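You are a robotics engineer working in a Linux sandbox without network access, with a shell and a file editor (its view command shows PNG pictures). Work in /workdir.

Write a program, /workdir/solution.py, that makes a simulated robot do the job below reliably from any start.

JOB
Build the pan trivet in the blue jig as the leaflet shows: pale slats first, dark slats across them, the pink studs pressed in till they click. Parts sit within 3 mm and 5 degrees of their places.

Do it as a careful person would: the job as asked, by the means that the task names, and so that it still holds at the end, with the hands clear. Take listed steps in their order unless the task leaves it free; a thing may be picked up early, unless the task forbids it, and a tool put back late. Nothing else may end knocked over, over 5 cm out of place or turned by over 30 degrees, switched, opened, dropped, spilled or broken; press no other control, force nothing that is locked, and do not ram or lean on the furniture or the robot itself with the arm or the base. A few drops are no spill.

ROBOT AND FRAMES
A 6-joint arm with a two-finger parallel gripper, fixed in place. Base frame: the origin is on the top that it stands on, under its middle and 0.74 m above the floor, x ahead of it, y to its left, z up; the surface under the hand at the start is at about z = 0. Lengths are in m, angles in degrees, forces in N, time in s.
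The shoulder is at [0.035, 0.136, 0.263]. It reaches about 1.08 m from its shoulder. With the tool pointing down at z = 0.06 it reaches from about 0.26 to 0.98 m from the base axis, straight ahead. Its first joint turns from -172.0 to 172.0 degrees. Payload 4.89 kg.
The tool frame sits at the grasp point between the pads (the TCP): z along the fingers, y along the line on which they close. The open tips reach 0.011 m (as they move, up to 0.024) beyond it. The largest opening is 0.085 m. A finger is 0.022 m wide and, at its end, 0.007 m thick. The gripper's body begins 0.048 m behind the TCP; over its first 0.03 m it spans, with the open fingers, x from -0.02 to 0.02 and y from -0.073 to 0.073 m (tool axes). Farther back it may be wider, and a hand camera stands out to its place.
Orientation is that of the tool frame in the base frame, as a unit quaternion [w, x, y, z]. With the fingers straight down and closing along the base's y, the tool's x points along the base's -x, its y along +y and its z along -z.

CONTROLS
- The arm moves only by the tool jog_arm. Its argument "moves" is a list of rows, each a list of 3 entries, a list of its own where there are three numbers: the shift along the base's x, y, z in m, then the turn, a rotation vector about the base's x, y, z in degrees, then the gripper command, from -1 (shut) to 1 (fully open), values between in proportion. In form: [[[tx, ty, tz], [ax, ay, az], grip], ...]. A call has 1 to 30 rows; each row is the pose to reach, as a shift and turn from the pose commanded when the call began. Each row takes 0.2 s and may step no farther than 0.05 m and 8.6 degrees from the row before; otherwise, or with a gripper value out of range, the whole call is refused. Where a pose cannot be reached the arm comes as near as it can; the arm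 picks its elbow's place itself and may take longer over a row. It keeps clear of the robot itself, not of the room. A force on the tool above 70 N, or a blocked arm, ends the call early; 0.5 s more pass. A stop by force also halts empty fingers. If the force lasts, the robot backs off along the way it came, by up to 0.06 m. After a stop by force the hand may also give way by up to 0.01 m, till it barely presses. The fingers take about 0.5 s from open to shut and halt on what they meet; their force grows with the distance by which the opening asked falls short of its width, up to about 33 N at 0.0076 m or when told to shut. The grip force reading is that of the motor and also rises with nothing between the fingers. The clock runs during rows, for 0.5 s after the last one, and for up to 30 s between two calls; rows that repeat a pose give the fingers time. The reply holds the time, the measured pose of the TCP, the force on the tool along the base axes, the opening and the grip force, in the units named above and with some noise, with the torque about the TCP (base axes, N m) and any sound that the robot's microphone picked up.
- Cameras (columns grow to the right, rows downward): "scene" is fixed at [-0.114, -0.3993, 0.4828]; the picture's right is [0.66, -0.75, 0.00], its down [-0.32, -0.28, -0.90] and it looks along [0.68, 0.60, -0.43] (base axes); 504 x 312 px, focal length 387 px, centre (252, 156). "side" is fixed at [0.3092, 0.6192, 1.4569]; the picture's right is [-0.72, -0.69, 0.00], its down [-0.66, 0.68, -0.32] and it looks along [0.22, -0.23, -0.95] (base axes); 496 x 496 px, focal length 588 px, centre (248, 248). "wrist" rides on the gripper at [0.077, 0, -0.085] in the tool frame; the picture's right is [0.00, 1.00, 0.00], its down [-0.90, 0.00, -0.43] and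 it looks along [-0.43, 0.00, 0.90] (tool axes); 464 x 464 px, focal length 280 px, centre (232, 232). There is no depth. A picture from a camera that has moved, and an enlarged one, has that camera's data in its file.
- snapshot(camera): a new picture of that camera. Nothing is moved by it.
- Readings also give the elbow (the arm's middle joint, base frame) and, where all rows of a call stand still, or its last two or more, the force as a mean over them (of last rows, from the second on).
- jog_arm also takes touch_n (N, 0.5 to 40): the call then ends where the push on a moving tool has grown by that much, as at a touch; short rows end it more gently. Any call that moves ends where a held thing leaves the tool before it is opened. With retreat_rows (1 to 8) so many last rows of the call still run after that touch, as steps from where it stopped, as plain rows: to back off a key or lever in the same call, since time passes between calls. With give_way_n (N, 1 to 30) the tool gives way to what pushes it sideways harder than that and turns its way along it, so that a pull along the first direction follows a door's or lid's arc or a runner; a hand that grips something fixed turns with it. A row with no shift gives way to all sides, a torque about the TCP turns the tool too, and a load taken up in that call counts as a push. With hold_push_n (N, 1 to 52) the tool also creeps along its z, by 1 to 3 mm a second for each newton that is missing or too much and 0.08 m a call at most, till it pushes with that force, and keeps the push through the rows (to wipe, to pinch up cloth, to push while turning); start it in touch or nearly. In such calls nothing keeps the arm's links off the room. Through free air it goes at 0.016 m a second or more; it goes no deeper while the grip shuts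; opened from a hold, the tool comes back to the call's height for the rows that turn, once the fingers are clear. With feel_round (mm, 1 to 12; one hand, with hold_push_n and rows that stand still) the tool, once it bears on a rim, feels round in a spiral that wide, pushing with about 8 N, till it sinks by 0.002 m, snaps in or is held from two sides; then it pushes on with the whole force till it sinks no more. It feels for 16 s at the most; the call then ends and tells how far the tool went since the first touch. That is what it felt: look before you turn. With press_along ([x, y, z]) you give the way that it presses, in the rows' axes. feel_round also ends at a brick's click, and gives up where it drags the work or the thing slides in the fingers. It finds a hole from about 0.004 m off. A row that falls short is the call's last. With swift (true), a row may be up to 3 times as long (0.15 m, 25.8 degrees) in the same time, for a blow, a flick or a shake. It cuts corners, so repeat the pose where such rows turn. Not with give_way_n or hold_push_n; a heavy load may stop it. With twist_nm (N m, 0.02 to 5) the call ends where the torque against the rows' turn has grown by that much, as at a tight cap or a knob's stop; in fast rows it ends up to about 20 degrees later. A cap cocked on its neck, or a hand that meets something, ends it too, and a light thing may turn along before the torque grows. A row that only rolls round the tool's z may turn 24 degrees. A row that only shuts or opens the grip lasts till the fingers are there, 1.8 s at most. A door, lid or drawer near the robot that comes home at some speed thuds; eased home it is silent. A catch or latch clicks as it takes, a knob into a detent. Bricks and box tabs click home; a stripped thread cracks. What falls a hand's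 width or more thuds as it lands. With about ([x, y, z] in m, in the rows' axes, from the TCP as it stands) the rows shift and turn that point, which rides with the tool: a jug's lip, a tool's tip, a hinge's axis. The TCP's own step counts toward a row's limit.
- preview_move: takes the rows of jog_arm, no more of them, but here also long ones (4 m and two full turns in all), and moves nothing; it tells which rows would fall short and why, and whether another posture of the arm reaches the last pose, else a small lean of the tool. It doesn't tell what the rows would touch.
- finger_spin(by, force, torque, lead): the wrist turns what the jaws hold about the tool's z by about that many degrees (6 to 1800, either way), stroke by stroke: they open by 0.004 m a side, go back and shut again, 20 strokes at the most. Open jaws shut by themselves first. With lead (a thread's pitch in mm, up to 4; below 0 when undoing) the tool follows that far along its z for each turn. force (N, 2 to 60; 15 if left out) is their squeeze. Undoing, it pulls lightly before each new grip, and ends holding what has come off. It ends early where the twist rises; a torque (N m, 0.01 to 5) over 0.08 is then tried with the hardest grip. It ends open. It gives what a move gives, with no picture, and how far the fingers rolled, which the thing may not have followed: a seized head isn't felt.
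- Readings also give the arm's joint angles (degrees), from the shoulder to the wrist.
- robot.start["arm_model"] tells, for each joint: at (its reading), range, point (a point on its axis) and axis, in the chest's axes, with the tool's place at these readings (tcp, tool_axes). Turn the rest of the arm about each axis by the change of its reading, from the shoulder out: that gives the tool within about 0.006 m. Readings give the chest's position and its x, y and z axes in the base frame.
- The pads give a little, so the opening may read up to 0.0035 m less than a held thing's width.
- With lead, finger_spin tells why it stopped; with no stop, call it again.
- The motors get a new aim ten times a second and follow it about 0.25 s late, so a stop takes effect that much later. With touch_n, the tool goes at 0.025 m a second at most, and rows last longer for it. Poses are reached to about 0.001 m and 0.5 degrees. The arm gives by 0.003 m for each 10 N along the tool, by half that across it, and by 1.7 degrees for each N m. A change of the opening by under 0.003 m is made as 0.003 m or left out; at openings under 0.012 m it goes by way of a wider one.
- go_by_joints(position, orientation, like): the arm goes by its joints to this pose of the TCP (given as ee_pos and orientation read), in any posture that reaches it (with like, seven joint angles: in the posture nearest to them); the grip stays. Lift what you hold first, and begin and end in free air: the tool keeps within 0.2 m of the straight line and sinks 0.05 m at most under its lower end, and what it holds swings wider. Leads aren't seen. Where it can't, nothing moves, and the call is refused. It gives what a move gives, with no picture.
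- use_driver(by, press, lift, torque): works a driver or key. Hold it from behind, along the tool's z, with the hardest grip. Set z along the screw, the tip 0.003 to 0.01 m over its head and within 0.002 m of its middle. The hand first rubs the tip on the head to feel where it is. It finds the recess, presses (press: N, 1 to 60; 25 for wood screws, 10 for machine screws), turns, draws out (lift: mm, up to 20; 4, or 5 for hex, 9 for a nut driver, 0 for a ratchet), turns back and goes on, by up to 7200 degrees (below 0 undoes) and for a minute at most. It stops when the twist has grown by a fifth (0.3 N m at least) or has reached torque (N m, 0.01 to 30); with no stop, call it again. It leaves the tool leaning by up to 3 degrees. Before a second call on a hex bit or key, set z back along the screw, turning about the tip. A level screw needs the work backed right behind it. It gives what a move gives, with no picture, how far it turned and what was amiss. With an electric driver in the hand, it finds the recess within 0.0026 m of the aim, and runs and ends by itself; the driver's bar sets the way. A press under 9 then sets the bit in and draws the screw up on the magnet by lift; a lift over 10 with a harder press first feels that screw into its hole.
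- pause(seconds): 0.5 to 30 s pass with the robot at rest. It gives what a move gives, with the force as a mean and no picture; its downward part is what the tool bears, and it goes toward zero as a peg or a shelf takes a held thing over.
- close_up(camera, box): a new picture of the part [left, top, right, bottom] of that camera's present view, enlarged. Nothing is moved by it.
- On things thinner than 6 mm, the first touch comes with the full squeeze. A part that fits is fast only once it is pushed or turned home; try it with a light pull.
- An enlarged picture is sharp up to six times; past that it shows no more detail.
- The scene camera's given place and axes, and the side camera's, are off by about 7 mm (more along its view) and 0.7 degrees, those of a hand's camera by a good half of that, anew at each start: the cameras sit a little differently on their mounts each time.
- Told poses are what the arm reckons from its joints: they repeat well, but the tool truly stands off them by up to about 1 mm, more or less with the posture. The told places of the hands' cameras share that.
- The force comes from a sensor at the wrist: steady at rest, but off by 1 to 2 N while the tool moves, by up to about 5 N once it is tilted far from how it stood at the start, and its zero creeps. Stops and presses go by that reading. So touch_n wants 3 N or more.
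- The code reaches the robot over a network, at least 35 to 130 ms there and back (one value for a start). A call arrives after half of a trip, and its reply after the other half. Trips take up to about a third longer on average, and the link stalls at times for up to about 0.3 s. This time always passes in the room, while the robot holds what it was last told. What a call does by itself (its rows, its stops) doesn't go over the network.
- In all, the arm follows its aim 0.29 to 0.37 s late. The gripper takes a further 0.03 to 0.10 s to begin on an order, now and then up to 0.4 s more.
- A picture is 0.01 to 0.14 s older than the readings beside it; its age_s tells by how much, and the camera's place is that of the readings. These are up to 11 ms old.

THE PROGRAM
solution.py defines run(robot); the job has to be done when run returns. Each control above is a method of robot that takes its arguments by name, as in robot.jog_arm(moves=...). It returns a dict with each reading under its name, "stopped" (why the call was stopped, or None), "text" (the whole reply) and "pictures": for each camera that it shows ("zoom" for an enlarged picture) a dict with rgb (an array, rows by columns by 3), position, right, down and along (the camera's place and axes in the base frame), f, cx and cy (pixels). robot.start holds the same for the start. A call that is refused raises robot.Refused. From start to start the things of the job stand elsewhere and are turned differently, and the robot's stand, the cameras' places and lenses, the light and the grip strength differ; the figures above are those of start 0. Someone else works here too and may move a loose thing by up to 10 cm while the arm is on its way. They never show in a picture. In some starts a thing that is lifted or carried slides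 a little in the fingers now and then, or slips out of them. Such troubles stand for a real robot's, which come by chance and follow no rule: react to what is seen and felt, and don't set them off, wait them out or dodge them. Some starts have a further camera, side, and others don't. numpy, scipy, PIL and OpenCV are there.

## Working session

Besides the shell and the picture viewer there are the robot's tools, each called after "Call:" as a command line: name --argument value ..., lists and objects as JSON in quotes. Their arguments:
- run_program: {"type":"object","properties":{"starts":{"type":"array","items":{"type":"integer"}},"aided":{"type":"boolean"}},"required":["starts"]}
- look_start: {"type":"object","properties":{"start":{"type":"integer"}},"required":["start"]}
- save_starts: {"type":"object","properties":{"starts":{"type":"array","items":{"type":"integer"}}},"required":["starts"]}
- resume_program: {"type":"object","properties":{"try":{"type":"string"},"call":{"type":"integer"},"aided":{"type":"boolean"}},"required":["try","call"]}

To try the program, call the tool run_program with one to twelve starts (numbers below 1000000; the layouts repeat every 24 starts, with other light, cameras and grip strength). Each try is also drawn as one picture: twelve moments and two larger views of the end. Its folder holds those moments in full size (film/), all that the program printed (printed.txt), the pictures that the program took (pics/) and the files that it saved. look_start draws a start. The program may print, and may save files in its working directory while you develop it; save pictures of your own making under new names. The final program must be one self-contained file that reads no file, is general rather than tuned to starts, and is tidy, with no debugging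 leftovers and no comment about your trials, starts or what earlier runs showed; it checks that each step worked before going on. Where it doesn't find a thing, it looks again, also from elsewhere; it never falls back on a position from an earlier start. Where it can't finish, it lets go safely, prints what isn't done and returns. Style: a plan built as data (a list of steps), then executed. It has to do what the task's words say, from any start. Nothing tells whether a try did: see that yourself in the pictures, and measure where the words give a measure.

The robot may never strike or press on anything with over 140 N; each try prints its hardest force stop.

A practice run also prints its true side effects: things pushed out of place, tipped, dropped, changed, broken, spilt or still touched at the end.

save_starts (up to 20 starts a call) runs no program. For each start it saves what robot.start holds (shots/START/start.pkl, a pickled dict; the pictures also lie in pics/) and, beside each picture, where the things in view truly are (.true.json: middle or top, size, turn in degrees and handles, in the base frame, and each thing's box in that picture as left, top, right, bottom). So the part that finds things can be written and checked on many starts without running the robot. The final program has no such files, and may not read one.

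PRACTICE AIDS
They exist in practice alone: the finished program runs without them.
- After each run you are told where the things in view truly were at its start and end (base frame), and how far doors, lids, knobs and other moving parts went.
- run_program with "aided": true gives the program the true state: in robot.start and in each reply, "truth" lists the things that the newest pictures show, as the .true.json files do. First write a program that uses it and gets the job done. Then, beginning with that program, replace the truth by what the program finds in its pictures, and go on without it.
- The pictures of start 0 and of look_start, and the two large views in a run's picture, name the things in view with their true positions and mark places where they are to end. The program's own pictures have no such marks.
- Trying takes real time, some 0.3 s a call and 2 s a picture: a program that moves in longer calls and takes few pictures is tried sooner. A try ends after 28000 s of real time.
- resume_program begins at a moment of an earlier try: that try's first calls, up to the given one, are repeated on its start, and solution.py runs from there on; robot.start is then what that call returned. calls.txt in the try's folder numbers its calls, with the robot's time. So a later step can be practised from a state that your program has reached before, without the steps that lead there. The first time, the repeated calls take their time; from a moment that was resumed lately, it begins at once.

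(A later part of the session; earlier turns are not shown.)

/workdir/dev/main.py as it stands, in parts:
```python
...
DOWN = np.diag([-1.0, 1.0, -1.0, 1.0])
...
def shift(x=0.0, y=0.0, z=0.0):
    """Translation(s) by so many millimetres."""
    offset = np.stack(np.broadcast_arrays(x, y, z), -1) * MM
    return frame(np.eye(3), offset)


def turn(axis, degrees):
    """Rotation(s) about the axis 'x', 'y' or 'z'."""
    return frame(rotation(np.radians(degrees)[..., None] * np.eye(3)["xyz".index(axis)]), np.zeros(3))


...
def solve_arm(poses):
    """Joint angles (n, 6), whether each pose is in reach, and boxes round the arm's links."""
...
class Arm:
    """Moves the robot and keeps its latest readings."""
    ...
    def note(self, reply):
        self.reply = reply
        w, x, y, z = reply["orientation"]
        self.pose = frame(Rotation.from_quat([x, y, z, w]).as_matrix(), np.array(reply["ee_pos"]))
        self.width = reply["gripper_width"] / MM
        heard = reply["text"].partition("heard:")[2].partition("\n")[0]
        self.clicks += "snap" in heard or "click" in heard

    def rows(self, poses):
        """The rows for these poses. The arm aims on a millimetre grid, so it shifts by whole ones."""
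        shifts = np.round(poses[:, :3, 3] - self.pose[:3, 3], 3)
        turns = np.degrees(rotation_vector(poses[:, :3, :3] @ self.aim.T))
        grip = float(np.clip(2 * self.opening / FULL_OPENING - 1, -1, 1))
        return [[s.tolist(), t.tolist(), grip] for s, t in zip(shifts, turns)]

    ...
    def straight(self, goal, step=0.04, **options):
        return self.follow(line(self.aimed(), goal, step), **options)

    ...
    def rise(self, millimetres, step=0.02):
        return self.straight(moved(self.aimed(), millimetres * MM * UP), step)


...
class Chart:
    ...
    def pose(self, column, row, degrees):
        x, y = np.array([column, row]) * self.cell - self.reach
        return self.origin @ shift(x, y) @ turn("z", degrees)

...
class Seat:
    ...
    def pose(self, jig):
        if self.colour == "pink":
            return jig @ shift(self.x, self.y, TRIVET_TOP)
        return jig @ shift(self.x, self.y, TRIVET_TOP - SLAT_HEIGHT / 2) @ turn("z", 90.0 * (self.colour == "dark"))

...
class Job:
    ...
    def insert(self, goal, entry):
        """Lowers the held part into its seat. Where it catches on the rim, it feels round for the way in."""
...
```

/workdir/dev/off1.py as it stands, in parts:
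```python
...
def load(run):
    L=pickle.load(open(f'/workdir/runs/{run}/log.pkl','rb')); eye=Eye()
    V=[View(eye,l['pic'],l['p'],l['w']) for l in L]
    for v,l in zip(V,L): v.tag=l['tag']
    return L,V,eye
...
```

```bash
cd /workdir; cat dev/src/g_plan.py; sed -n 285,345p dev/src/f_job.py; ls runs/031_start32 runs/031_start32/pics | head -40; cat dev/hooks.py
```

```text
# ---------------------------------------------------------------- the plan

PALE_SEATS = [Seat("pale", LONG, 0, y) for y in (0, 40, -40)] + [Seat("pale", SHORT, 0, y) for y in (80, -80)]
DARK_SEATS = [Seat("dark", LONG, x, 0) for x in (0, 40, -40)] + [Seat("dark", SHORT, x, 0) for x in (80, -80)]
STUD_SEATS = [Seat("pink", 0, x, y) for y in (60, -60) for x in (0, 40, -40)]


@dataclass(frozen=True)
class Step:
    """One step of the job. It counts as done while its seat, or else its name, is in the job's `done`."""
    name: str
    action: Callable
    seat: Seat = None
    needed_by_later_steps: bool = True
    tries: int = 8

    @property
    def result(self):
        return self.seat or self.name

    def carry_out(self, job):
        self.action(job, *[self.seat] if self.seat else [])
        job.done.add(self.result)


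PLAN = [Step("find the jig", Job.find_jig),
        Step("map the table", Job.map_room),
        Step(LISTED, Job.survey, tries=12),
        Step(CLEARED, Job.clear_jig, needed_by_later_steps=False, tries=12),
        *[Step(f"lay the {seat}", Job.lay_slat, seat) for seat in PALE_SEATS],
        Step("check the pale slats", Job.inspect),
        *[Step(f"lay the {seat}", Job.lay_slat, seat) for seat in DARK_SEATS],
        Step("check the dark slats", Job.inspect),
        *[Step(f"press in the {seat}", Job.press_in_stud, seat, needed_by_later_steps=False) for seat in STUD_SEATS],
        Step("check the trivet", Job.inspect)]


def next_step(job, failures):
    """The first step that is not done and has tries left, unless one that it needs has been given up."""
    for step in PLAN:
        if step.result not in job.done:
            if failures[step] < step.tries:
                return step
            if step.needed_by_later_steps:
                break
    return None


def run(robot):
    job, failures = Job(robot, PALE_SEATS + DARK_SEATS + STUD_SEATS), Counter()
    while step := next_step(job, failures):
        try:
            step.carry_out(job)
        except (Trouble, robot.Refused) as trouble:
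            print(f"{step.name}: {trouble}")
            failures[step] += 1
            job.done -= {LISTED, CLEARED}
    job.withdraw()
    left = [step.name for step in PLAN if step.result not in job.done]
    print("not done: " + "; ".join(left) if left else "the trivet is built")

    # ---- taking and putting

    def choose(self, part, grasps, goals, goal_costs, above):
        """The best way to take a part and bring it to one of the goals, or None.

        The goals differ by level shifts and turns. The hand needs room from `above` millimetres over them."""
        around, others = self.obstacles(), self.obstacles(without=part)
        starts, start_costs = stances(part, grasps.rolls)
        tools, costs = (starts[:, None] @ grasps.poses).reshape(-1, 4, 4), (start_costs[:, None] + grasps.costs).ravel()
        which = np.tile(np.arange(len(grasps.costs)), len(starts))
        ends = moved(goals[0] @ grasps.poses, above * MM * UP)
        possible = (lean_of(ends) < 66) & (hand_boxes(25).at(ends).gap(TABLE) > 0.6 * MM)
        usable = np.nonzero((lean_of(tools) < 66) & possible[which])[0]
        usable = usable[hand_boxes(15).at(tools[usable]).gap(others) > 0.6 * MM]
        if not len(usable):
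            return None
        tools, costs, which = tools[usable], costs[usable], which[usable]
        openings, taking = grasps.openings, []
        for opening in openings:
            hand = hand_boxes(opening)
            gaps = np.where(hand.at(tools).gap(part.boxes()) > 2 * MM, clearance(tools, hand, others), -1)
            for poses in (tools @ shift(z=-15), tools @ WAY_IN, moved(tools, WAY_UP)):
                good = np.nonzero(gaps > 0)[0]
                gaps[good] = np.minimum(gaps[good], clearance(poses[good], hand, around) + MM)
            taking.append(crowding(gaps) + (openings[0] - opening) / 5)
        costs += np.min(taking, axis=0) + effort(self.arm.pose, tools) + self.shunned(tools) - 3 * self.faces(tools)
        best, least = None, np.inf
        for i in np.argsort(costs)[:60]:
            if costs[i] < least:
                grasp = grasps.poses[which[i]]
                putting = self.cost_at(goals @ grasp, others, above) + goal_costs + effort(tools[i], goals @ grasp)
                if costs[i] + putting.min() < least:
                    least = costs[i] + putting.min()
                    best = Pick(tools[i], openings[np.argmin([t[i] for t in taking])], grasp, goals[putting.argmin()])
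        return best

    def faces(self, tools):
        """Whether the hand stands on the way in to these poses."""
        return (distance(self.arm.pose, tools @ WAY_IN) < 0.015) & (angle(self.arm.pose, tools) < 12)

    def cost_at(self, tools, obstacles, above):
        """The cost of letting go with the tool at these poses."""
        stages = (moved(tools, above * MM * UP), moved(tools, 0.04 * UP), moved(tools, above * MM * UP) @ WAY_IN)
        gaps = np.min([clearance(poses, hand_boxes(25), obstacles) for poses in stages], axis=0)
        return crowding(gaps) + self.shunned(tools)

    def take(self, part, grasps, goals, goal_costs, above):
        """Grips a part so that it can go to one of the goals, and returns that goal; None if there is no way.

        The grasp is chosen again after a last look from the way in."""
        arm = self.arm
        for looks in range(4):
            pick = self.choose(part, grasps(part), goals, goal_costs, above)
            if pick is None:
                return None
            arm.opening = pick.opening
            if looks and self.faces(pick.tool):
                break
            self.travel(pick.tool @ WAY_IN)
            view = self.picture(part.pose[:3, 3], 60) if part.is_stud else self.picture()
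runs/031_start32:
calls.txt
film
film.png
log.pkl
pics
printed.txt
solution.py
state.pkl
states.pkl
trace.txt

runs/031_start32/pics:
000_scene.json
000_scene.png
000_side.json
000_side.png
000_wrist.json
000_wrist.png
003_wrist.json
003_wrist.png
005_wrist.json
005_wrist.png
008_wrist.json
008_wrist.png
010_wrist.json
010_wrist.png
012_wrist.json
012_wrist.png
016_wrist.json
016_wrist.png
018_wrist.json
018_wrist.png
020_wrist.json
020_wrist.png
023_wrist.json
023_wrist.png
025_wrist.json
025_wrist.png
029_wrist.json
# development hooks: logs pictures, fits and calls
import pickle,time,sys,traceback
import main as M
from main import *
np.set_printoptions(precision=1,suppress=True,linewidth=200)
LOG=[]; OUT=None; T0=time.time()
def say(*a): print(*a,file=OUT,flush=True)
def six(T): return np.r_[T[:3,3]*1000,np.degrees(rotation_vector(T[:3,:3]))]
def who(n=2): 
    f=sys._getframe(n); o=[]
    while f and len(o)<3:
        if f.f_code.co_filename.endswith('main.py') and f.f_code.co_name not in('follow','straight','<lambda>'): o.append(f.f_code.co_name)
        f=f.f_back
    return '<'.join(o)
JOB=[None]
RESUME=None
def install():
    global OUT; OUT=open('trace.txt','w')
    J=M.Job; init=J.__init__
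    def i2(s,*a):
        JOB[0]=s
        if not RESUME: return init(s,*a)
        run,call=RESUME; d=pickle.loads(pickle.load(open(f'/workdir/runs/{run}/states.pkl','rb'))[call]); CALLS[0]=call
        arm=M.Arm.__new__(M.Arm); arm.__dict__.update(d['arm'],robot=a[0]); s.__dict__.update(d,robot=a[0],arm=arm)
    J.__init__=i2
    vi=M.View.__init__
    def v2(s,eye,pic,p,w):
        vi(s,eye,pic,p,w); s.idx=len(LOG); LOG.append(dict(tag=who(),pic=pic,p=np.array(p),w=w,fits=[],truth=TRUTH[0]))
    M.View.__init__=v2
    tr=M.track
    def t2(views,part,*a,**k):
        P,q=tr(views,part,*a,**k); w=who()
        for v in views: LOG[v.idx]['fits'].append((part.colour,part.size,part.pose.copy(),P,q,w))
        if 'list_parts' not in w and not w.startswith(('locate_','inspect','fit_stud')): say('    track',views[0].idx,w,part.colour,part.size,'d',six(inv(part.pose)@P),'q%.2f'%q,'at',(inv(JOB[0].jig)@P)[:3,3]*1000)
        return P,q
    M.track=t2
    lh=J.look_in_hand
    def lh2(s):
        lh(s)
        if TRUTH[0] and s.held.is_stud:
            P=s.arm.pose@inv(s.grasp); mid=place(P,np.array([0,0,.001])); T=[t for t in TRUTH[0] if 'stud' in t['name']]
            if T:
                t=min(T,key=lambda t:length(np.array(t['centre'])-mid)); R=s.jig[:3,:3]
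                o='      TRUE-est stud (jig axes) %s tilt %s toolx %s'%((np.array(t['centre'])-mid)@R*1000,t.get('tilt'),s.arm.pose[:3,2]@R)
                D=[t for t in TRUTH[0] if 'long dark' in t['name']]
                for seat,p in s.built.items():
                    if seat.kind==('dark',210) and abs(place(inv(s.jig),mid)[0]*1000-seat.x)<10 and D:
                        t=min(D,key=lambda t:length(np.array(t['centre'])-p.pose[:3,3])); o+=' slat %s'%((np.array(t['centre'])-p.pose[:3,3])@R*1000)
                say(o)
    J.look_in_hand=lh2
    fo=M.Arm.follow
    def f2(s,poses,**kw):
        r=fo(s,poses,**kw); w=who()
        if r or kw or w.startswith('grip') or 'heard' in s.reply['text'] or w.startswith('rise<fit_stud'):
            say('    t%.0f'%s.reply['time_s'],w,'err',(s.pose-poses[-1])[:3,3]*1000,'F',np.array(s.reply['force']),'w%.1f'%s.width,(r or '')[:70],s.reply['text'].partition('heard:')[2].partition('\n')[0])
        return r
    M.Arm.follow=f2
    ch=J.choose
    def c2(s,part,*a,**k):
        t=time.time(); p=ch(s,part,*a,**k)
        if p is None: say('    choose None',part.colour,(inv(s.jig)@part.pose)[:3,3]*1000)
        else: say('    choose',part.colour,'open',p.opening,'lean %.0f/%.0f'%(np.degrees(np.arccos(np.clip(-p.tool[2,2],-1,1))),np.degrees(np.arccos(np.clip(-(p.goal@p.grasp)[2,2],-1,1)))),'camup %.1f'%p.tool[2,0],'tip',place(p.grasp,np.array([0,0,.0237]))*1000,'t%.1f'%(time.time()-t))
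        return p
    J.choose=c2
    lp=J.list_parts
    def l2(s,views):
        lp(s,views); say('    parts',[v.idx for v in views],' '.join('%s%d(%.0f,%.0f,%.0f)%d'%(p.colour[:2],p.size,*((inv(s.jig)@p.pose)[:3,3]*1000),p.sure) for p in s.loose))
    J.list_parts=l2
    tv=J.travel
    def tv2(s,goal):
        try: tv(s,goal)
        except M.Trouble as e:
            say('    TRAVEL',e,'goal',six(goal),'is',six(s.arm.pose),'ang %.1f'%angle(goal,s.arm.pose),'q',solve_arm(goal[None])[0][0],s.arm.reply['text'][:900].replace('\n',' | ')); raise
    J.travel=tv2
    def wrapex(ex):
        def ex2(s,p):
            r=ex(s,p); say('    examined',len(LOG)-1,p.kind,six(inv(s.jig)@p.pose),'z',p.pose[2,:3],p.sure,r); return r
        return ex2
    J.examine_stud=wrapex(J.examine_stud); J.examine_slat=wrapex(J.examine_slat)
    ins=J.inspect
    def in2(s):
        try: ins(s)
        finally: say('    inspect',len(LOG)-1,' '.join('%s(%.1f,%.1f)%.2f'%(c[:2],*(inv(P0)@P)[:2,3]*1000,q) for c,_,P0,P,q,w in LOG[-1]['fits']))
    J.inspect=in2
    co=M.Step.carry_out
    def co2(st,job):
        say('STEP',st.name,'t%.0f real%.0f'%(job.arm.reply['time_s'],time.time()-T0),'call',CALLS[0])
        d=dict(job.__dict__); d.pop('robot'); d['views']=[]; d['arm']={k:v for k,v in job.arm.__dict__.items() if k!='robot'}; d['lens']={k:(v if k!='rgb' else v*0) for k,v in d['lens'].items()}
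        STATES[CALLS[0]]=pickle.dumps(d)
        try: co(st,job)
        except Exception as e: say('TROUBLE',e,'call',CALLS[0]); raise
    M.Step.carry_out=co2
CALLS=[0]; TRUTH=[None]; STATES={}
class Count:
    def __init__(s,r): s.r=r
    def __getattr__(s,n):
        a=getattr(s.r,n)
        if n in('jog_arm','snapshot','close_up','pause','preview_move'):
            def f(**k):
                CALLS[0]+=1; r=a(**k); TRUTH[0]=r.get('truth'); return r
            return f
        return a
def run(robot):
    install()
    try: M.run(Count(robot))
    finally:
        j=JOB[0]; say('END t%.0f real%.0f'%(j.arm.reply['time_s'],time.time()-T0),'mount',six(inv(CAMERA)@j.eye.mount))
        pickle.dump(STATES,open('states.pkl','wb')); pickle.dump(LOG,open('log.pkl','wb')); pickle.dump(dict(jig=j.jig,mount=j.eye.mount,tint=j.eye.tint,room=(j.room.frames,j.room.halves),tall=(j.tall.frames,j.tall.halves)),open('state.pkl','wb'))
```

```bash
cd /workdir; ls shots | head -50; python3 - <<'E'
import pickle,glob,json,numpy as np
for d in sorted(glob.glob('shots/*'),key=lambda s:int(s.split('/')[1])):
    s=pickle.load(open(d+'/start.pkl','rb'))
    js=glob.glob(d+'/**/*.true.json',recursive=True)
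    jig=None
    for j in js:
        t=json.load(open(j))
        th=t if isinstance(t,list) else t.get('things',t)
        for x in (th if isinstance(th,list) else th.values()):
            if isinstance(x,dict) and 'jig' in str(x.get('name','')): jig=x
    print(d,np.round(s['ee_pos'],3),np.round(s['orientation'],2),round(np.degrees(np.arctan2(s['ee_pos'][1],s['ee_pos'][0]))), list(s['pictures']), jig and {k:jig[k] for k in jig if k in('middle','top','turn','turn_deg')})
E
```

```text
0
1
10
11
12
13
14
15
16
17
18
19
2
20
21
22
23
3
4
5
6
7
8
9
shots/0 [0.498 0.218 0.338] [ 0. -0.  1.  0.] 24 ['scene', 'wrist', 'side'] None
shots/1 [ 0.481 -0.322  0.274] [0. 0. 1. 0.] -34 ['scene', 'wrist', 'side'] None
shots/2 [ 0.467 -0.157  0.309] [ 0. -0.  1.  0.] -19 ['scene', 'wrist', 'side'] None
shots/3 [0.579 0.037 0.258] [ 0.  0.  1. -0.] 4 ['scene', 'wrist', 'side'] None
shots/4 [ 0.621 -0.158  0.303] [0. 0. 1. 0.] -14 ['scene', 'wrist', 'side'] None
shots/5 [ 0.2   -0.582  0.3  ] [0. 0. 1. 0.] -71 ['scene', 'wrist', 'side'] None
shots/6 [-0.031 -0.559  0.341] [0. 0. 1. 0.] -93 ['scene', 'wrist', 'side'] None
shots/7 [ 0.421 -0.389  0.312] [ 0.  0.  1. -0.] -43 ['scene', 'wrist', 'side'] None
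shots/8 [ 0.3   -0.537  0.245] [ 0.  0.  1. -0.] -61 ['scene', 'wrist', 'side'] None
shots/9 [ 0.569 -0.089  0.277] [0. 0. 1. 0.] -9 ['scene', 'wrist', 'side'] None
shots/10 [0.507 0.218 0.342] [ 0.  0.  1. -0.] 23 ['scene', 'wrist', 'side'] None
shots/11 [ 0.454 -0.271  0.306] [ 0.  0.  1. -0.] -31 ['scene', 'wrist', 'side'] None
shots/12 [ 0.243 -0.437  0.28 ] [0. 0. 1. 0.] -61 ['scene', 'wrist', 'side'] None
shots/13 [ 0.597 -0.239  0.246] [ 0.  0.  1. -0.] -22 ['scene', 'wrist', 'side'] None
shots/14 [ 0.346 -0.524  0.327] [0. 0. 1. 0.] -57 ['scene', 'wrist', 'side'] None
shots/15 [0.635 0.123 0.336] [-0.  0.  1.  0.] 11 ['scene', 'wrist', 'side'] None
shots/16 [ 0.271 -0.4    0.267] [0. 0. 1. 0.] -56 ['scene', 'wrist', 'side'] None
shots/17 [ 0.406 -0.389  0.297] [0. 0. 1. 0.] -44 ['scene', 'wrist', 'side'] None
shots/18 [ 0.38  -0.243  0.299] [0. 0. 1. 0.] -33 ['scene', 'wrist', 'side'] None
shots/19 [ 0.371 -0.118  0.335] [-0.  0.  1.  0.] -18 ['scene', 'wrist', 'side'] None
shots/20 [ 0.386 -0.237  0.267] [0. 0. 1. 0.] -31 ['scene', 'wrist', 'side'] None
shots/21 [ 0.453 -0.202  0.267] [ 0. -0.  1. -0.] -24 ['scene', 'wrist', 'side'] None
shots/22 [0.508 0.024 0.293] [0. 0. 1. 0.] 3 ['scene', 'wrist', 'side'] None
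shots/23 [ 0.498 -0.385  0.27 ] [0. 0. 1. 0.] -38 ['scene', 'wrist', 'side'] None
```

```bash
cd /workdir; cat shots/8/pics/000_wrist.true.json | head -c 900; echo; cat runs/031_start32/pics/000_wrist.json; echo; cat runs/031_start32/pics/003_wrist.json; echo;  cat runs/031_start32/pics/008_wrist.json; echo; cat runs/031_start32/pics/012_wrist.json; sed -n 1,200p dev/src/d_vision.py
```

```text
{"time_s": 0.0, "things": [{"name": "long pale slat", "centre": [0.45, -0.351, 0.011], "size": [0.21, 0.016, 0.022], "yaw": -6.0, "tilt": 0, "foot_top_z": [0.0, 0.022], "box": [353, 206, 401, 296]}, {"name": "short pale slat", "centre": [0.288, -0.291, 0.011], "size": [0.13, 0.016, 0.022], "yaw": 6.0, "tilt": 0, "foot_top_z": [0.0, 0.022], "box": [422, 99, 464, 219]}, {"name": "long pale slat", "centre": [0.326, -0.233, 0.011], "size": [0.21, 0.016, 0.022], "yaw": 4.0, "tilt": 0, "foot_top_z": [0.0, 0.022], "box": [448, 213, 464, 273]}, {"name": "long pale slat", "centre": [0.339, -0.176, 0.011], "size": [0.21, 0.016, 0.022], "yaw": 11.0, "tilt": 0, "foot_top_z": [0.0, 0.022]}, {"name": "short pale slat", "centre": [0.397, -0.102, 0.011], "size": [0.13, 0.016, 0.022], "yaw": 8.0, "tilt": 0, "foot_top_z": [0.0, 0.022]}, {"name": "short dark slat", "centre": [0.389, -0.654, 0.011], "size":
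{"position": [-0.2698, -0.752, 0.3413], "right": [-0.0011, 1.0, -0.0018], "down": [0.9023, 0.0018, 0.4312], "along": [0.4312, -0.0012, -0.9023], "f": 280.2, "cx": 232.0, "cy": 232.0, "age_s": 0.033}
{"position": [-0.2695, -0.752, 0.3762], "right": [-0.0012, 1.0, -0.0018], "down": [0.9023, 0.0018, 0.4312], "along": [0.4312, -0.0012, -0.9023], "f": 280.2, "cx": 232.0, "cy": 232.0, "age_s": 0.019}
{"position": [-0.2695, -0.752, 0.3762], "right": [-0.0012, 1.0, -0.0019], "down": [0.9023, 0.0019, 0.4312], "along": [0.4312, -0.0012, -0.9023], "f": 280.2, "cx": 232.0, "cy": 232.0, "age_s": 0.021}
{"position": [-0.2695, -0.752, 0.3762], "right": [-0.0012, 1.0, -0.0019], "down": [0.9023, 0.0019, 0.4312], "along": [0.4312, -0.0012, -0.9023], "f": 280.2, "cx": 232.0, "cy": 232.0, "age_s": 0.019}

# ---------------------------------------------------------------- seeing

CAMERA = shift(77, 0, -85) @ turn("y", -25.5) @ turn("z", 90)
BLUENESS = np.array([[-1.0], [0.0], [1.0]])

# How far a part may be from where it is thought to be: along and about three axes (mm, degrees).
RESTING, ANYHOW = (9, 9, 0.3, 0.4, 0.4, 6), (9, 9, 9, 9, 9, 9)
IN_HAND, PINCHED = (7, 0.5, 2.5, 0.7, 2.5, 0.5), (4, 0.3, 0.15, 0.3, 0.4, 0.3)


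@dataclass
class Eye:
    """What is known of the wrist camera: its place on the tool, and the table's tint in it."""
    mount: np.ndarray = field(default_factory=CAMERA.copy)
    tint: np.ndarray = field(default_factory=lambda: np.zeros(2))


class View:
    """A picture of the wrist camera with the tool pose that it was taken from."""

    def __init__(self, eye, picture, position, opening):
        self.eye = eye
        u, _, v = np.linalg.svd(np.array([picture["right"], picture["down"], picture["along"]]).T)
        self.tool = frame(u @ v @ CAMERA[:3, :3].T, position)
        self.focal = picture["f"]
        self.centre = np.array([picture["cx"], picture["cy"]]) - 0.5
        self.image = cv2.GaussianBlur(picture["rgb"].astype(np.float32), (0, 0), 0.6)
        self.size = np.array(self.image.shape[1::-1])
        smooth = cv2.GaussianBlur(self.image, (0, 0), 0.7)
        shade = np.array([13, 38], np.float32) / (np.maximum(smooth[..., 1:2], 45) + 30)
        self.chroma = -np.diff(np.log(smooth + 6), axis=2) - shade
        self.hand = hand_boxes(opening)[:-1].at(self.tool).grown(1.2)
        self.clear = 1 - self.covered(self.hand)

    def screen(self, tall):
        """For a look at the table: marks as clear the pixels that neither the robot nor these boxes cover."""
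        links = solve_arm(self.tool[None])[2]
        self.clear = 1 - self.covered(self.hand + Boxes(links.frames[0, :1], links.halves[:1]) + tall)
        return self

    @property
    def camera(self):
        return self.tool @ self.eye.mount

    def project(self, points, camera=None):
        camera = self.camera if camera is None else camera
        local = (points - camera[:3, 3]) @ camera[:3, :3]
        return local[..., :2] / np.maximum(local[..., 2:], MM) * self.focal + self.centre

    def on_plane(self, pixels, height):
        rays = np.insert((pixels - self.centre) / self.focal, 2, 1, axis=-1) @ self.camera[:3, :3].T
        return self.camera[:3, 3] + rays * (height - self.camera[2, 3]) / rays[..., 2:]

    def covered(self, boxes):
        """The mask of the pixels that these boxes cover."""
        mask = np.zeros(self.size[::-1], np.float32)
        t = np.linspace(0, 1, 12)[:, None, None, None]
        for corners in boxes.corners():
            points = (corners[:, None] * t + corners * (1 - t)).reshape(-1, 3)
            points = points[(points - self.camera[:3, 3]) @ self.camera[:3, 2] > 0.02]
            if len(points):
                cv2.fillConvexPoly(mask, cv2.convexHull(np.round(self.project(points)).astype(np.int32)), 1)
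        return mask

    def mask(self, colour):
        """Where the picture shows this colour. The tints are taken against the table's in like shade."""
        red, yellow = np.moveaxis(self.chroma - self.eye.tint, 2, 0)
        r, g, b = np.moveaxis(self.image, 2, 0)
        pink = (red > 0.4) & (red - yellow > 0.95) & (r > 14)
        glare = (red > 0.03) & (yellow < -0.06) & (g > 70)
        dark = ((red > 0.08) | glare) & (yellow > -0.25) & (r > 22)
        pale = ((red > 0.08) & (red + yellow / 2 > 0.125) & (r > 22)) | ((r > 250) & (yellow > 0.07))
        return {"pink": pink, "maybe pale": pale, "maybe dark": dark, "murky": (r < 45) & (b < r),
                "pale": pale & (yellow > red / 2), "dark": dark & (yellow <= red / 2),
                "blue": (red < -0.18) & (red + yellow < -0.5) & (b > 30),
                "paper": (np.abs(red + 0.02) < 0.09) & (yellow < -0.06) & (g > 60),
                }[colour].astype(np.float32)

    def evidence(self, colour, others):
        """Where a part of this colour may show, and where that can be told beside the other parts.

        Light thrown back blurs the line between pale and dark, so it is drawn only over a known slat."""
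        def over(*colours):
            return self.covered(boxes_of(part for part in others if part.colour in colours).grown(1.5))

        if colour in ("pale", "dark"):
            unlike = "dark" if colour == "pale" else "pale"
            shown = self.mask("maybe " + colour) * (1 - over(unlike) * self.mask(unlike))
            murky = cv2.morphologyEx(self.mask("murky") * (1 - shown), cv2.MORPH_OPEN, np.ones((3, 3)))
            return shown, self.clear * (1 - over(colour)) * (1 - murky)
        return self.mask(colour), self.clear * (1 - over(colour))


def sample(image, pixels):
    """The image's values at these places; 0 outside it."""
    pixels = np.clip(pixels, -9, 9999).astype(np.float32)
    flat = pixels.reshape(-1, pixels.shape[-2], 2)
    return cv2.remap(image, flat, None, cv2.INTER_LINEAR).reshape(pixels.shape[:-1] + image.shape[2:])


def table_tint(views):
    """The commonest tint of the pixels that are bright but not burnt out."""
    return np.median(np.concatenate([v.chroma[(v.clear > 0) & (v.image[..., 1] > 100) & (v.image.max(2) < 248)]
                                     for v in views]), axis=0)


@dataclass
class Chart:
    """A map of a level plane, reaching so many millimetres to either side of the origin's frame."""
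    origin: np.ndarray
    reach: tuple
    cell: float
    height: float

    def draw(self, views, colour, others):
        """For each cell, whether all the views that see it show the colour there; in between if none sees it."""
        x, y = np.meshgrid(*[np.arange(-r, r + 1, self.cell) for r in self.reach])
        points = place(self.origin, np.stack([x, y, 0 * x + self.height], -1) * MM)
        votes = []
        for view in views:
            (mask, clear), pixels = view.evidence(colour, others), view.project(points)
            votes.append(np.where(sample(clear, pixels) > 0.99, sample(mask, pixels), 2))
        least = np.min(votes, axis=0)
        return np.where(least < 2, least, 0.3).astype(np.float32)

    def pose(self, column, row, degrees):
        x, y = np.array([column, row]) * self.cell - self.reach
        return self.origin @ shift(x, y) @ turn("z", degrees)

    def rectangles(self, views, colour, sizes, least, others=()):
        """Rectangles of this colour and these sizes that stand out, as (size, pose, score), best first."""
        values, found = self.draw(views, colour, others), []
        for size in sizes:
            half_x, half_y = size[0] / 2, size[1] / 2
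            span = int((np.hypot(half_x, half_y) + 16) / self.cell)
            x, y = np.mgrid[-span:span + 1, -span:span + 1][::-1] * self.cell
            angles, scores = np.arange(0, 180, 2.5), []
            for a in np.radians(angles):
                u, v = np.abs(x * np.cos(a) + y * np.sin(a)) - half_x, np.abs(y * np.cos(a) - x * np.sin(a)) - half_y
                inside, ends, sides = (u < 0) & (v < 0), (u > 3) & (u < 12) & (v < 0), (u < 0) & (v > 3) & (v < 10)
                kernel = inside / inside.sum() - 0.5 * ends / ends.sum() - 0.5 * sides / sides.sum()
                scores.append(cv2.filter2D(values, -1, kernel.astype(np.float32), borderType=cv2.BORDER_CONSTANT))
            best, which = np.max(scores, axis=0), np.argmax(scores, axis=0)
            for row, column in np.argwhere((best > least) & (best == cv2.dilate(best, np.ones((5, 5))))):
                found.append((size, self.pose(column, row, angles[which[row, column]]), best[row, column]))
        chosen = []
        for size, pose, score in sorted(found, key=lambda item: -item[2]):
            if all(block(size).at(pose[None]).gap(block(s).at(p)) > -6 * MM for s, p, _ in chosen):
                chosen.append((size, pose, score))
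        return chosen


def find_edges(view, points, directions, outward, reach, evidence, channels=np.eye(3)):
    """Looks across each predicted edge point for the border of the colour that the evidence shows.

    Returns the pixels found, the edges' normals in the picture, which points could be looked at,
    and which of them showed an edge."""
    pixels = view.project(points)
    along = unit(view.project(points + directions * MM) - pixels)
    normals = along[:, ::-1] * [1, -1]
    normals *= np.sign(dot(normals, view.project(points + outward * MM) - pixels))[:, None]
    steps = np.arange(-reach - 2.5, reach + 2.6, 0.5)
    strip = pixels[:, None] + normals[:, None] * steps[:, None]
    profile = sum(sample(view.image, strip + k * along[:, None]) for k in (-1, 0, 1)) @ channels / 3
    slope = length(profile[:, 6:-4] - profile[:, 4:-6])
    belongs, clear = sample(evidence[0], strip), sample(evidence[1], strip) > 0.99
    border = (belongs[:, :-10] - belongs[:, 10:]) * clear[:, :-10] * clear[:, 10:]
    peak = (slope[:, 1:-1] >= slope[:, :-2]) & (slope[:, 1:-1] >= slope[:, 2:])
    merit = peak * (border[:, 1:-1] > 0.4) * slope[:, 1:-1] / (1 + (steps[6:-6] / reach) ** 2)
    best, rows = merit.argmax(1) + 1, np.arange(len(points))
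    a, b, c = (slope[rows, best + k] for k in (-1, 0, 1))
    offsets = steps[best + 5] + 0.25 * (a - c) / np.minimum(a - 2 * b + c, -1e-6)
    middle = len(steps) // 2
    return pixels + normals * offsets[:, None], normals, clear[:, middle - 5:middle + 6].all(1), merit.max(1) > 3


def plate_rim(jig, camera, size):
    """Points on the plate's far upper edges as the camera sees them: (points, directions, outward)."""
    eye = place(inv(jig), camera[:3, 3])
    rows = []
    for axis, side in itertools.product((0, 1), (-1, 1)):
        outward, along = side * np.eye(3)[axis], np.eye(3)[1 - axis]
        if eye @ outward < size[axis] / 2 * MM:
            rows += [((outward + t * along) * (np.array(size) / 2 - PLATE_ROUNDING) + (size[2] - PLATE_ROUNDING) * UP,
                      along, outward) for t in np.linspace(-0.95, 0.95, 50)]
    axes, along, outward = np.array(rows).swapaxes(0, 1)
    normals = unit(np.cross(axes * MM - eye, along))
    normals *= np.sign(dot(normals, outward))[:, None]
    return place(jig, axes * MM + normals * PLATE_ROUNDING * MM), along @ jig[:3, :3].T, normals @ jig[:3, :3].T


def match_rim(views, pose, size, reach):
    """Finds the edges of a blue plate. Returns the function that gives their misfits for a pose and a mount."""
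    matches = []
    for view in views:
        rim = plate_rim(pose, view.camera, size)
        pixels, normals, _, found = find_edges(view, *rim, reach, view.evidence("blue", ()), BLUENESS)
        matches.append((view, place(inv(pose), rim[0][found]), pixels[found], normals[found]))
```

Call:
save_starts --starts '[32,56,80,104,128,152,176,200,54,78,102,126,150,174,53,77,101,125,62,86]'

```text
shots/32: start.pkl, pics/000_scene.true.json, pics/000_wrist.true.json, pics/000_side.true.json
shots/56: start.pkl, pics/000_scene.true.json, pics/000_wrist.true.json, pics/000_side.true.json
shots/80: start.pkl, pics/000_scene.true.json, pics/000_wrist.true.json, pics/000_side.true.json
shots/104: start.pkl, pics/000_scene.true.json, pics/000_wrist.true.json, pics/000_side.true.json
shots/128: start.pkl, pics/000_scene.true.json, pics/000_wrist.true.json, pics/000_side.true.json
shots/152: start.pkl, pics/000_scene.true.json, pics/000_wrist.true.json, pics/000_side.true.json
shots/176: start.pkl, pics/000_scene.true.json, pics/000_wrist.true.json, pics/000_side.true.json
shots/200: start.pkl, pics/000_scene.true.json, pics/000_wrist.true.json, pics/000_side.true.json
shots/54: start.pkl, pics/000_scene.true.json, pics/000_wrist.true.json, pics/000_side.true.json
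shots/78: start.pkl, pics/000_scene.true.json, pics/000_wrist.true.json, pics/000_side.true.json
shots/102: start.pkl, pics/000_scene.true.json, pics/000_wrist.true.json, pics/000_side.true.json
shots/126: start.pkl, pics/000_scene.true.json, pics/000_wrist.true.json, pics/000_side.true.json
shots/150: start.pkl, pics/000_scene.true.json, pics/000_wrist.true.json, pics/000_side.true.json
shots/174: start.pkl, pics/000_scene.true.json, pics/000_wrist.true.json, pics/000_side.true.json
shots/53: start.pkl, pics/000_scene.true.json, pics/000_wrist.true.json, pics/000_side.true.json
shots/77: start.pkl, pics/000_scene.true.json, pics/000_wrist.true.json, pics/000_side.true.json
shots/101: start.pkl, pics/000_scene.true.json, pics/000_wrist.true.json, pics/000_side.true.json
shots/125: start.pkl, pics/000_scene.true.json, pics/000_wrist.true.json, pics/000_side.true.json
shots/62: start.pkl, pics/000_scene.true.json, pics/000_wrist.true.json, pics/000_side.true.json
shots/86: start.pkl, pics/000_scene.true.json, pics/000_wrist.true.json, pics/000_side.true.json
```

View /workdir/runs/031_start32/film.png

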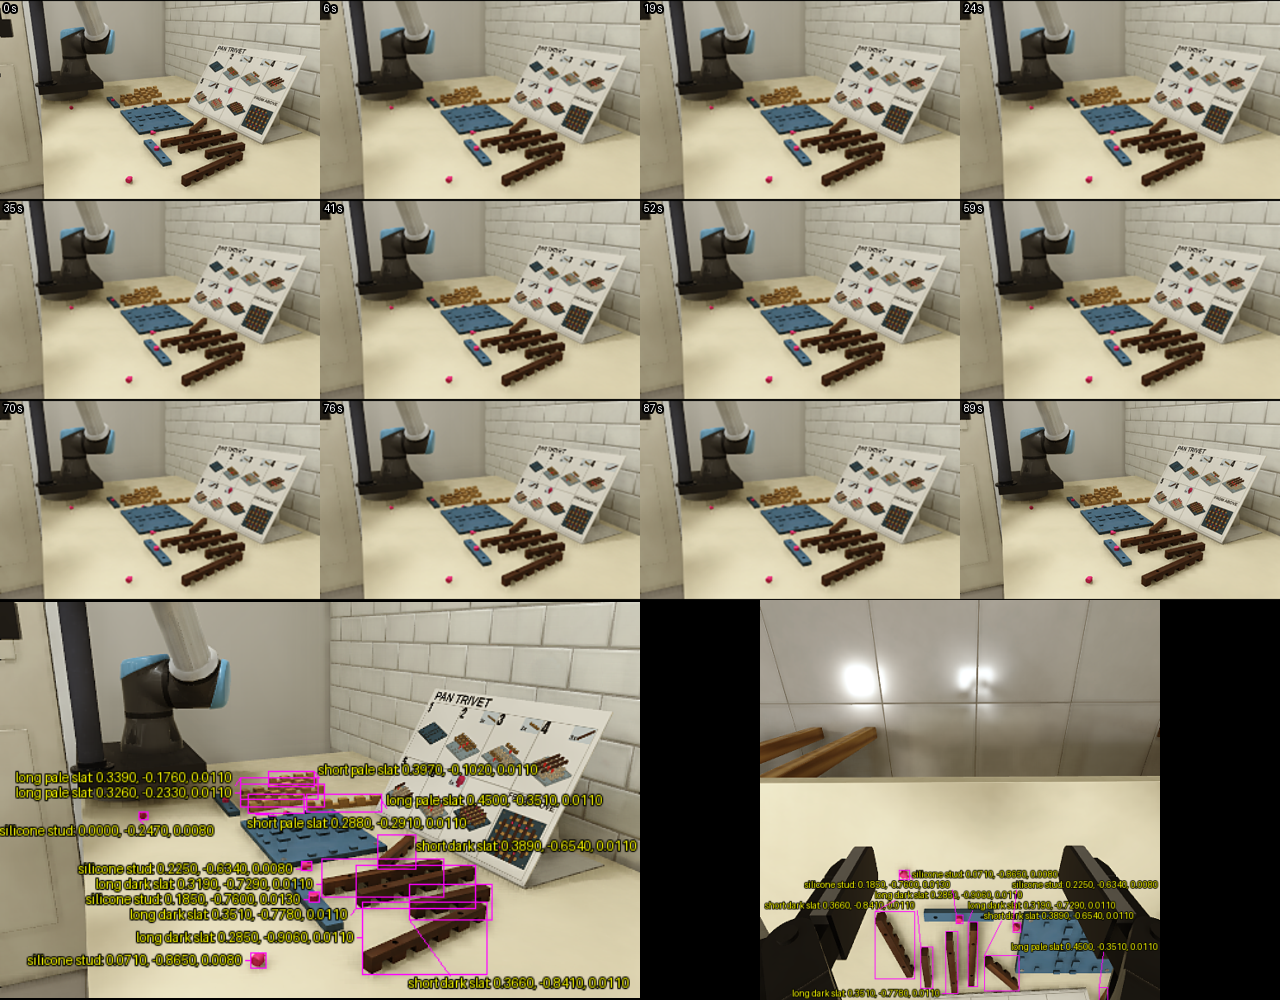

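```bash
cd /workdir; python3 - <<'E'
import pickle,glob,json,numpy as np,sys
sys.path.insert(0,'dev')
import main as M
np.set_printoptions(precision=1,suppress=True,linewidth=200)
for d in sorted(glob.glob('shots/*'),key=lambda s:(int(s.split('/')[1])%24,int(s.split('/')[1]))):
    s=pickle.load(open(d+'/start.pkl','rb'))
    a=M.Arm.__new__(M.Arm); a.clicks=0; a.note(s)
    j=[k for k in s if 'joint' in k]
    print(d,np.round(np.array(s['ee_pos'])*1000),round(np.degrees(np.arctan2(s['ee_pos'][1],s['ee_pos'][0]))),np.array(s[j[0]]),M.solve_arm(a.pose[None])[0][0],M.solve_arm(a.pose[None])[1][0], 'side' in s['pictures'])
print(list(s))
E
cat > solution.py <<'E'
import sys; sys.path.insert(0,'/workdir/dev')
from main import *
def run(robot):
    arm=Arm(robot); print(robot.start['text'])
    arm.rise(124,0.04); print(arm.reply['text'])
    goal=turn("z",-75.0) @ shift(500, 0, 420) @ turn("y", 15.0) @ DOWN
    print(robot.preview_move(moves=arm.rows(goal[None]))['text'])
    arm.straight(goal); print(arm.reply['text'])
E
```

```text
shots/0 [498. 218. 338.] 24 [ 10.5  -0.9   0.  106.9 106.   90.   10.4] [ 10.5  -0.9 106.9 106.   90.   10.4] True True
shots/1 [ 481. -322.  274.] -34 [-52.    7.9   0.  107.5 115.4  90.  -52. ] [-52.    7.9 107.5 115.4  90.  -52. ] True True
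shots/2 [ 467. -157.  309.] -19 [-39.   -7.3   0.  117.3 110.1  89.9 -39.1] [-39.   -7.3 117.3 110.1  89.9 -39.1] True True
shots/3 [579.  37. 258.] 4 [-10.8   7.6   0.  110.3 118.   90.1 -10.8] [-10.8   7.7 110.3 118.   90.1 -10.8] True True
shots/4 [ 621. -158.  303.] -14 [-29.   13.3   0.   96.2 109.6  90.  -29.1] [-29.   13.3  96.3 109.6  90.  -29. ] True True
shots/5 [ 200. -582.  300.] -71 [-89.4  15.5   0.   93.9 109.5  90.  -89.3] [-89.4  15.5  93.9 109.5  90.  -89.4] True True
shots/53 [  25. -571.  308.] -87 [-107.1   11.6    0.    97.6  109.2   90.  -107.2] [-107.1   11.6   97.6  109.2   90.  -107.2] False True
shots/77 [ 276. -357.  318.] -52 [-77.6 -10.6   0.  118.5 107.9  90.  -77.6] [-77.6 -10.6 118.5 107.9  90.  -77.6] True True
shots/101 [-124. -766.  338.] -99 [-113.3   42.     0.    47.9   89.9   90.  -113.3] [-113.3   42.    47.9   89.9   90.  -113.3] False True
shots/125 [-214. -747.  220.] -106 [-119.8   45.6    0.    59.   104.8   90.  -120. ] [-119.9   45.6   59.   104.8   90.  -120. ] False True
shots/6 [ -31. -559.  341.] -93 [-112.9    9.7    0.    95.   104.7   90.  -112.9] [-112.9    9.7   95.   104.6   90.  -112.9] False True
shots/54 [ 521. -296.  309.] -30 [-46.8   8.5   0.  101.3 109.7  90.  -46.9] [-46.8   8.5 101.3 109.7  90.1 -46.9] True True
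shots/78 [ 146. -552.  314.] -75 [-95.    9.7   0.   99.1 108.9  90.  -95. ] [-95.    9.6  99.1 108.9  90.  -95. ] True True
shots/102 [ 154. -414.  271.] -70 [-95.5  -6.7   0.  122.7 116.1  90.1 -95.4] [-95.5  -6.6 122.6 116.   90.1 -95.4] True True
shots/126 [ 402. -158.  306.] -22 [-45.7 -16.5   0.  124.8 108.4  90.1 -45.8] [-45.7 -16.5 124.8 108.3  90.1 -45.8] True True
shots/150 [ 142. -548.  318.] -75 [-95.4   8.9   0.   99.3 108.2  90.  -95.4] [-95.4   8.9  99.3 108.2  90.  -95.4] True True
shots/174 [  -2. -595.  268.] -90 [-108.9   17.1    0.    97.   114.    90.  -108.9] [-108.9   17.    97.   114.    90.  -108.9] False True
shots/7 [ 421. -389.  312.] -43 [-61.7   6.    0.  103.7 109.7  90.  -61.7] [-61.7   6.  103.7 109.8  90.1 -61.7] True True
shots/8 [ 300. -537.  245.] -61 [-79.   17.2   0.  100.5 117.8  90.  -79. ] [-79.   17.1 100.6 117.8  90.  -78.9] True True
shots/32 [-192. -752.  257.] -104 [-118.3   44.1    0.    56.1  100.2   89.9 -118.3] [-118.3   44.    56.2  100.3   89.9 -118.4] False True
shots/56 [ 141. -416.  243.] -71 [-97.3  -4.6   0.  125.6 121.   90.  -97.3] [-97.4  -4.6 125.6 121.   90.  -97.4] True True
shots/80 [ 150. -602.  277.] -76 [-94.2  18.    0.   94.3 112.3  90.  -94.2] [-94.2  17.9  94.4 112.4  90.  -94.2] True True
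shots/104 [ 432. -292.  304.] -34 [-54.6  -1.6   0.  112.8 111.2  90.  -54.6] [-54.6  -1.6 112.8 111.2  90.  -54.6] True True
shots/128 [ 415. -149.  347.] -20 [-43.1 -16.7   0.  118.6 101.9  90.  -43.1] [-43.2 -16.7 118.6 101.9  90.  -43.2] True True
shots/152 [ 419. -252.  277.] -31 [-52.9  -4.9   0.  120.2 115.2  90.  -52.8] [-52.9  -4.9 120.2 115.2  89.9 -52.9] True True
shots/176 [ 334. -341.  297.] -46 [-68.9  -6.3   0.  118.3 112.   90.1 -69. ] [-69.   -6.4 118.3 112.1  90.  -69.1] True True
shots/200 [ 286. -580.  297.] -64 [-81.2  18.8   0.   90.  108.8  90.1 -81.2] [-81.1  18.8  90.1 108.8  90.1 -81.3] True True
shots/9 [569. -89. 277.] -9 [-25.    6.    0.  109.2 115.2  90.  -25.1] [-25.    6.  109.2 115.2  90.  -25. ] True True
shots/10 [507. 218. 342.] 23 [ 10.4   0.1   0.  105.2 105.4  90.1  10.4] [ 10.4   0.1 105.2 105.4  90.1  10.4] True True
shots/11 [ 454. -271.  306.] -31 [-50.8  -1.1   0.  112.1 111.1  90.  -50.9] [-50.8  -1.1 112.1 111.1  90.  -50.8] True True
shots/12 [ 243. -437.  280.] -61 [-83.6  -0.1   0.  115.2 115.1  90.  -83.6] [-83.7  -0.1 115.2 115.   90.  -83.7] True True
shots/13 [ 597. -239.  246.] -22 [-37.1  17.    0.  100.5 117.6  90.1 -37.1] [-37.1  17.  100.5 117.6  90.1 -37.1] True True
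shots/14 [ 346. -524.  327.] -57 [-74.3  14.3   0.   91.4 105.7  90.  -74.3] [-74.3  14.3  91.4 105.7  90.  -74.3] True True
shots/62 [  12. -509.  328.] -89 [-110.5    2.6    0.   105.   107.7   90.  -110.5] [-110.5    2.6  105.   107.7   90.1 -110.5] False True
shots/86 [ 452. -277.  330.] -32 [-51.5  -1.8   0.  109.1 107.3  90.  -51.4] [-51.5  -1.8 109.1 107.2  90.  -51.5] True True
shots/15 [635. 123. 336.] 11 [ -1.1  12.7   0.   92.  104.6  90.   -1.1] [ -1.1  12.7  91.9 104.5  90.   -1. ] True True
shots/16 [ 271. -400.  267.] -56 [-79.4  -2.3   0.  119.4 117.1  90.  -79.4] [-79.4  -2.3 119.4 117.2  90.  -79.4] True True
shots/17 [ 406. -389.  297.] -44 [-63.3   5.3   0.  106.8 112.   90.  -63.3] [-63.3   5.3 106.7 112.   90.  -63.3] True True
shots/18 [ 380. -243.  299.] -33 [-56.7 -12.    0.  122.6 110.6  90.  -56.7] [-56.7 -12.  122.6 110.6  90.  -56.6] True True
shots/19 [ 371. -118.  335.] -18 [-44.4 -25.1   0.  125.5 100.3  90.  -44.4] [-44.4 -25.1 125.4 100.2  90.1 -44.3] False True
shots/20 [ 386. -237.  267.] -31 [-55.4  -9.7   0.  125.9 116.2  90.  -55.4] [-55.4  -9.7 125.9 116.2  90.  -55.4] True True
shots/21 [ 453. -202.  267.] -24 [-44.7  -3.5   0.  120.6 117.2  90.1 -44.8] [-44.7  -3.8 120.9 117.2  90.2 -44.8] True True
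shots/22 [508.  24. 293.] 3 [-14.4  -4.6   0.  117.4 112.8  89.9 -14.4] [-14.4  -4.6 117.3 112.8  89.9 -14.4] True True
shots/23 [ 498. -385.  270.] -38 [-54.6  15.    0.   99.4 114.4  90.  -54.7] [-54.7  15.   99.3 114.4  90.  -54.7] True True
['stopped', 'text', 'time_s', 'ee_pos', 'orientation', 'force', 'ft_torque', 'gripper_width', 'grip_force', 'joint angles', 'elbow', 'chest position', 'chest axes', 'pictures', 'arm_model']
```

Call:
run_program --starts '[32]'

```text
start 32: the program ran to its end; ended at 2 s after 3 calls; force stops 0; side effects: none; picture: runs/033_start32/film.png
truly, at the start (base frame, m): long pale slat middle [0.45, -0.351, 0.011], turned -6.0 degrees; short pale slat middle [0.288, -0.291, 0.011], turned 6.0 degrees; long pale slat middle [0.326, -0.233, 0.011], turned 4.0 degrees; long pale slat middle [0.339, -0.176, 0.011], turned 11.0 degrees; short pale slat middle [0.397, -0.102, 0.011], turned 8.0 degrees; short dark slat middle [0.389, -0.654, 0.011], turned 37.0 degrees; long dark slat middle [0.319, -0.729, 0.011], turned -1.0 degrees; long dark slat middle [0.351, -0.778, 0.011], turned 3.0 degrees; short dark slat middle [0.366, -0.841, 0.011], turned 1.0 degrees; long dark slat middle [0.285, -0.906, 0.011], turned 13.0 degrees; silicone stud middle [0.0, -0.247, 0.008], turned 100.0 degrees; silicone stud middle [0.185, -0.24, 0.013], turned -90.0 degrees; silicone stud middle [0.288, -0.368, 0.008], turned -74.0 degrees; silicone stud middle [0.225, -0.634, 0.008], turned -21.0 degrees; silicone stud middle [0.185, -0.76, 0.013], turned -90.0 degrees; silicone stud middle [0.071, -0.865, 0.008], turned 41.0 degrees
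truly, at the end (base frame, m): long pale slat middle [0.45, -0.351, 0.011], turned -6.0 degrees; short pale slat middle [0.288, -0.291, 0.011], turned 6.0 degrees; long pale slat middle [0.326, -0.233, 0.011], turned 4.0 degrees; long pale slat middle [0.339, -0.176, 0.011], turned 11.0 degrees; short pale slat middle [0.397, -0.102, 0.011], turned 8.0 degrees; short dark slat middle [0.389, -0.654, 0.011], turned 37.0 degrees; long dark slat middle [0.319, -0.729, 0.011], turned -1.0 degrees; long dark slat middle [0.351, -0.778, 0.011], turned 3.0 degrees; short dark slat middle [0.366, -0.841, 0.011], turned 1.0 degrees; long dark slat middle [0.285, -0.906, 0.011], turned 13.0 degrees; silicone stud middle [0.0, -0.247, 0.008], turned 100.0 degrees; silicone stud middle [0.185, -0.24, 0.013], turned -90.0 degrees; silicone stud middle [0.288, -0.368, 0.008], turned -74.0 degrees; silicone stud middle [0.225, -0.634, 0.008], turned -21.0 degrees; silicone stud middle [0.185, -0.76, 0.013], turned -90.0 degrees; silicone stud middle [0.071, -0.865, 0.008], turned 41.0 degrees
time_s: 0.0
ee_pos: [-0.192, -0.752, 0.2573]
orientation: [0.0, -0.001, 1.0, -0.001]
force: [0.0, 0.0, 0.0]
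ft_torque: [0.0, 0.0, 0.0]
gripper_width: 0.0853
grip_force: 0.2
joint angles: [-118.3, 44.1, 0.0, 56.1, 100.2, 89.9, -118.3]
elbow: [-0.0738, -0.2639, 0.5679]
chest position: [-0.0001, 0.0001, 0.2631]
chest axes: [[1.0, 0.0, 0.0], [0.0, 1.0, 0.0], [0.0, 0.0, 1.0]]
time_s: 1.2
ee_pos: [-0.1918, -0.7518, 0.2922]
orientation: [0.0, -0.001, 1.0, -0.001]
force: [-0.4, -0.5, 0.4]
ft_torque: [0.08, -0.05, 0.0]
gripper_width: 0.0853
grip_force: 0.1
joint angles: [-118.3, 43.2, 0.0, 52.4, 95.7, 89.9, -118.3]
elbow: [-0.072, -0.26, 0.573]
out of reach, approached as far as the arm can: row 2 (row 2: the arm would meet the robot's body; short by 0.027 m and 0.0 degrees)
joints allow a turn about the tool's z of: [290.0, -50.0]
chest position: [-0.0001, 0.0001, 0.2631]
chest axes: [[1.0, 0.0, 0.0], [0.0, 1.0, 0.0], [0.0, 0.0, 1.0]]
would fall short: row 1 (row 1: the arm would meet the robot's body; short by 0.438 m and 76.0 degrees; another posture of the arm reaches the last pose)
time_s: 2.2
ee_pos: [-0.1919, -0.7518, 0.292]
orientation: [0.0, -0.001, 1.0, -0.001]
force: [-0.7, -0.6, 0.1]
ft_torque: [0.09, -0.07, 0.0]
gripper_width: 0.0853
grip_force: 0.0
joint angles: [-118.3, 43.2, 0.0, 52.4, 95.7, 89.9, -118.3]
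elbow: [-0.072, -0.26, 0.573]
out of reach, approached as far as the arm can: row 1 (row 1: the arm would meet the robot's body; short by 0.034 m and 6.0 degrees)
joints allow a turn about the tool's z of: [290.0, -50.0]
chest position: [-0.0001, 0.0001, 0.2631]
chest axes: [[1.0, 0.0, 0.0], [0.0, 1.0, 0.0], [0.0, 0.0, 1.0]]
```

Call:
save_starts --starts '[1000,1001,1002,1003,1004,1005,1006,1007,1008,1009,1010,1011,1012,1013,1014,1015,1016,1017,1018,1019]'

```text
shots/1000: start.pkl, pics/000_scene.true.json, pics/000_wrist.true.json, pics/000_side.true.json
shots/1001: start.pkl, pics/000_scene.true.json, pics/000_wrist.true.json, pics/000_side.true.json
shots/1002: start.pkl, pics/000_scene.true.json, pics/000_wrist.true.json, pics/000_side.true.json
shots/1003: start.pkl, pics/000_scene.true.json, pics/000_wrist.true.json, pics/000_side.true.json
shots/1004: start.pkl, pics/000_scene.true.json, pics/000_wrist.true.json, pics/000_side.true.json
shots/1005: start.pkl, pics/000_scene.true.json, pics/000_wrist.true.json, pics/000_side.true.json
shots/1006: start.pkl, pics/000_scene.true.json, pics/000_wrist.true.json, pics/000_side.true.json
shots/1007: start.pkl, pics/000_scene.true.json, pics/000_wrist.true.json, pics/000_side.true.json
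shots/1008: start.pkl, pics/000_scene.true.json, pics/000_wrist.true.json, pics/000_side.true.json
shots/1009: start.pkl, pics/000_scene.true.json, pics/000_wrist.true.json, pics/000_side.true.json
shots/1010: start.pkl, pics/000_scene.true.json, pics/000_wrist.true.json, pics/000_side.true.json
shots/1011: start.pkl, pics/000_scene.true.json, pics/000_wrist.true.json, pics/000_side.true.json
shots/1012: start.pkl, pics/000_scene.true.json, pics/000_wrist.true.json, pics/000_side.true.json
shots/1013: start.pkl, pics/000_scene.true.json, pics/000_wrist.true.json, pics/000_side.true.json
shots/1014: start.pkl, pics/000_scene.true.json, pics/000_wrist.true.json, pics/000_side.true.json
shots/1015: start.pkl, pics/000_scene.true.json, pics/000_wrist.true.json, pics/000_side.true.json
shots/1016: start.pkl, pics/000_scene.true.json, pics/000_wrist.true.json, pics/000_side.true.json
shots/1017: start.pkl, pics/000_scene.true.json, pics/000_wrist.true.json, pics/000_side.true.json
shots/1018: start.pkl, pics/000_scene.true.json, pics/000_wrist.true.json, pics/000_side.true.json
shots/1019: start.pkl, pics/000_scene.true.json, pics/000_wrist.true.json, pics/000_side.true.json
```

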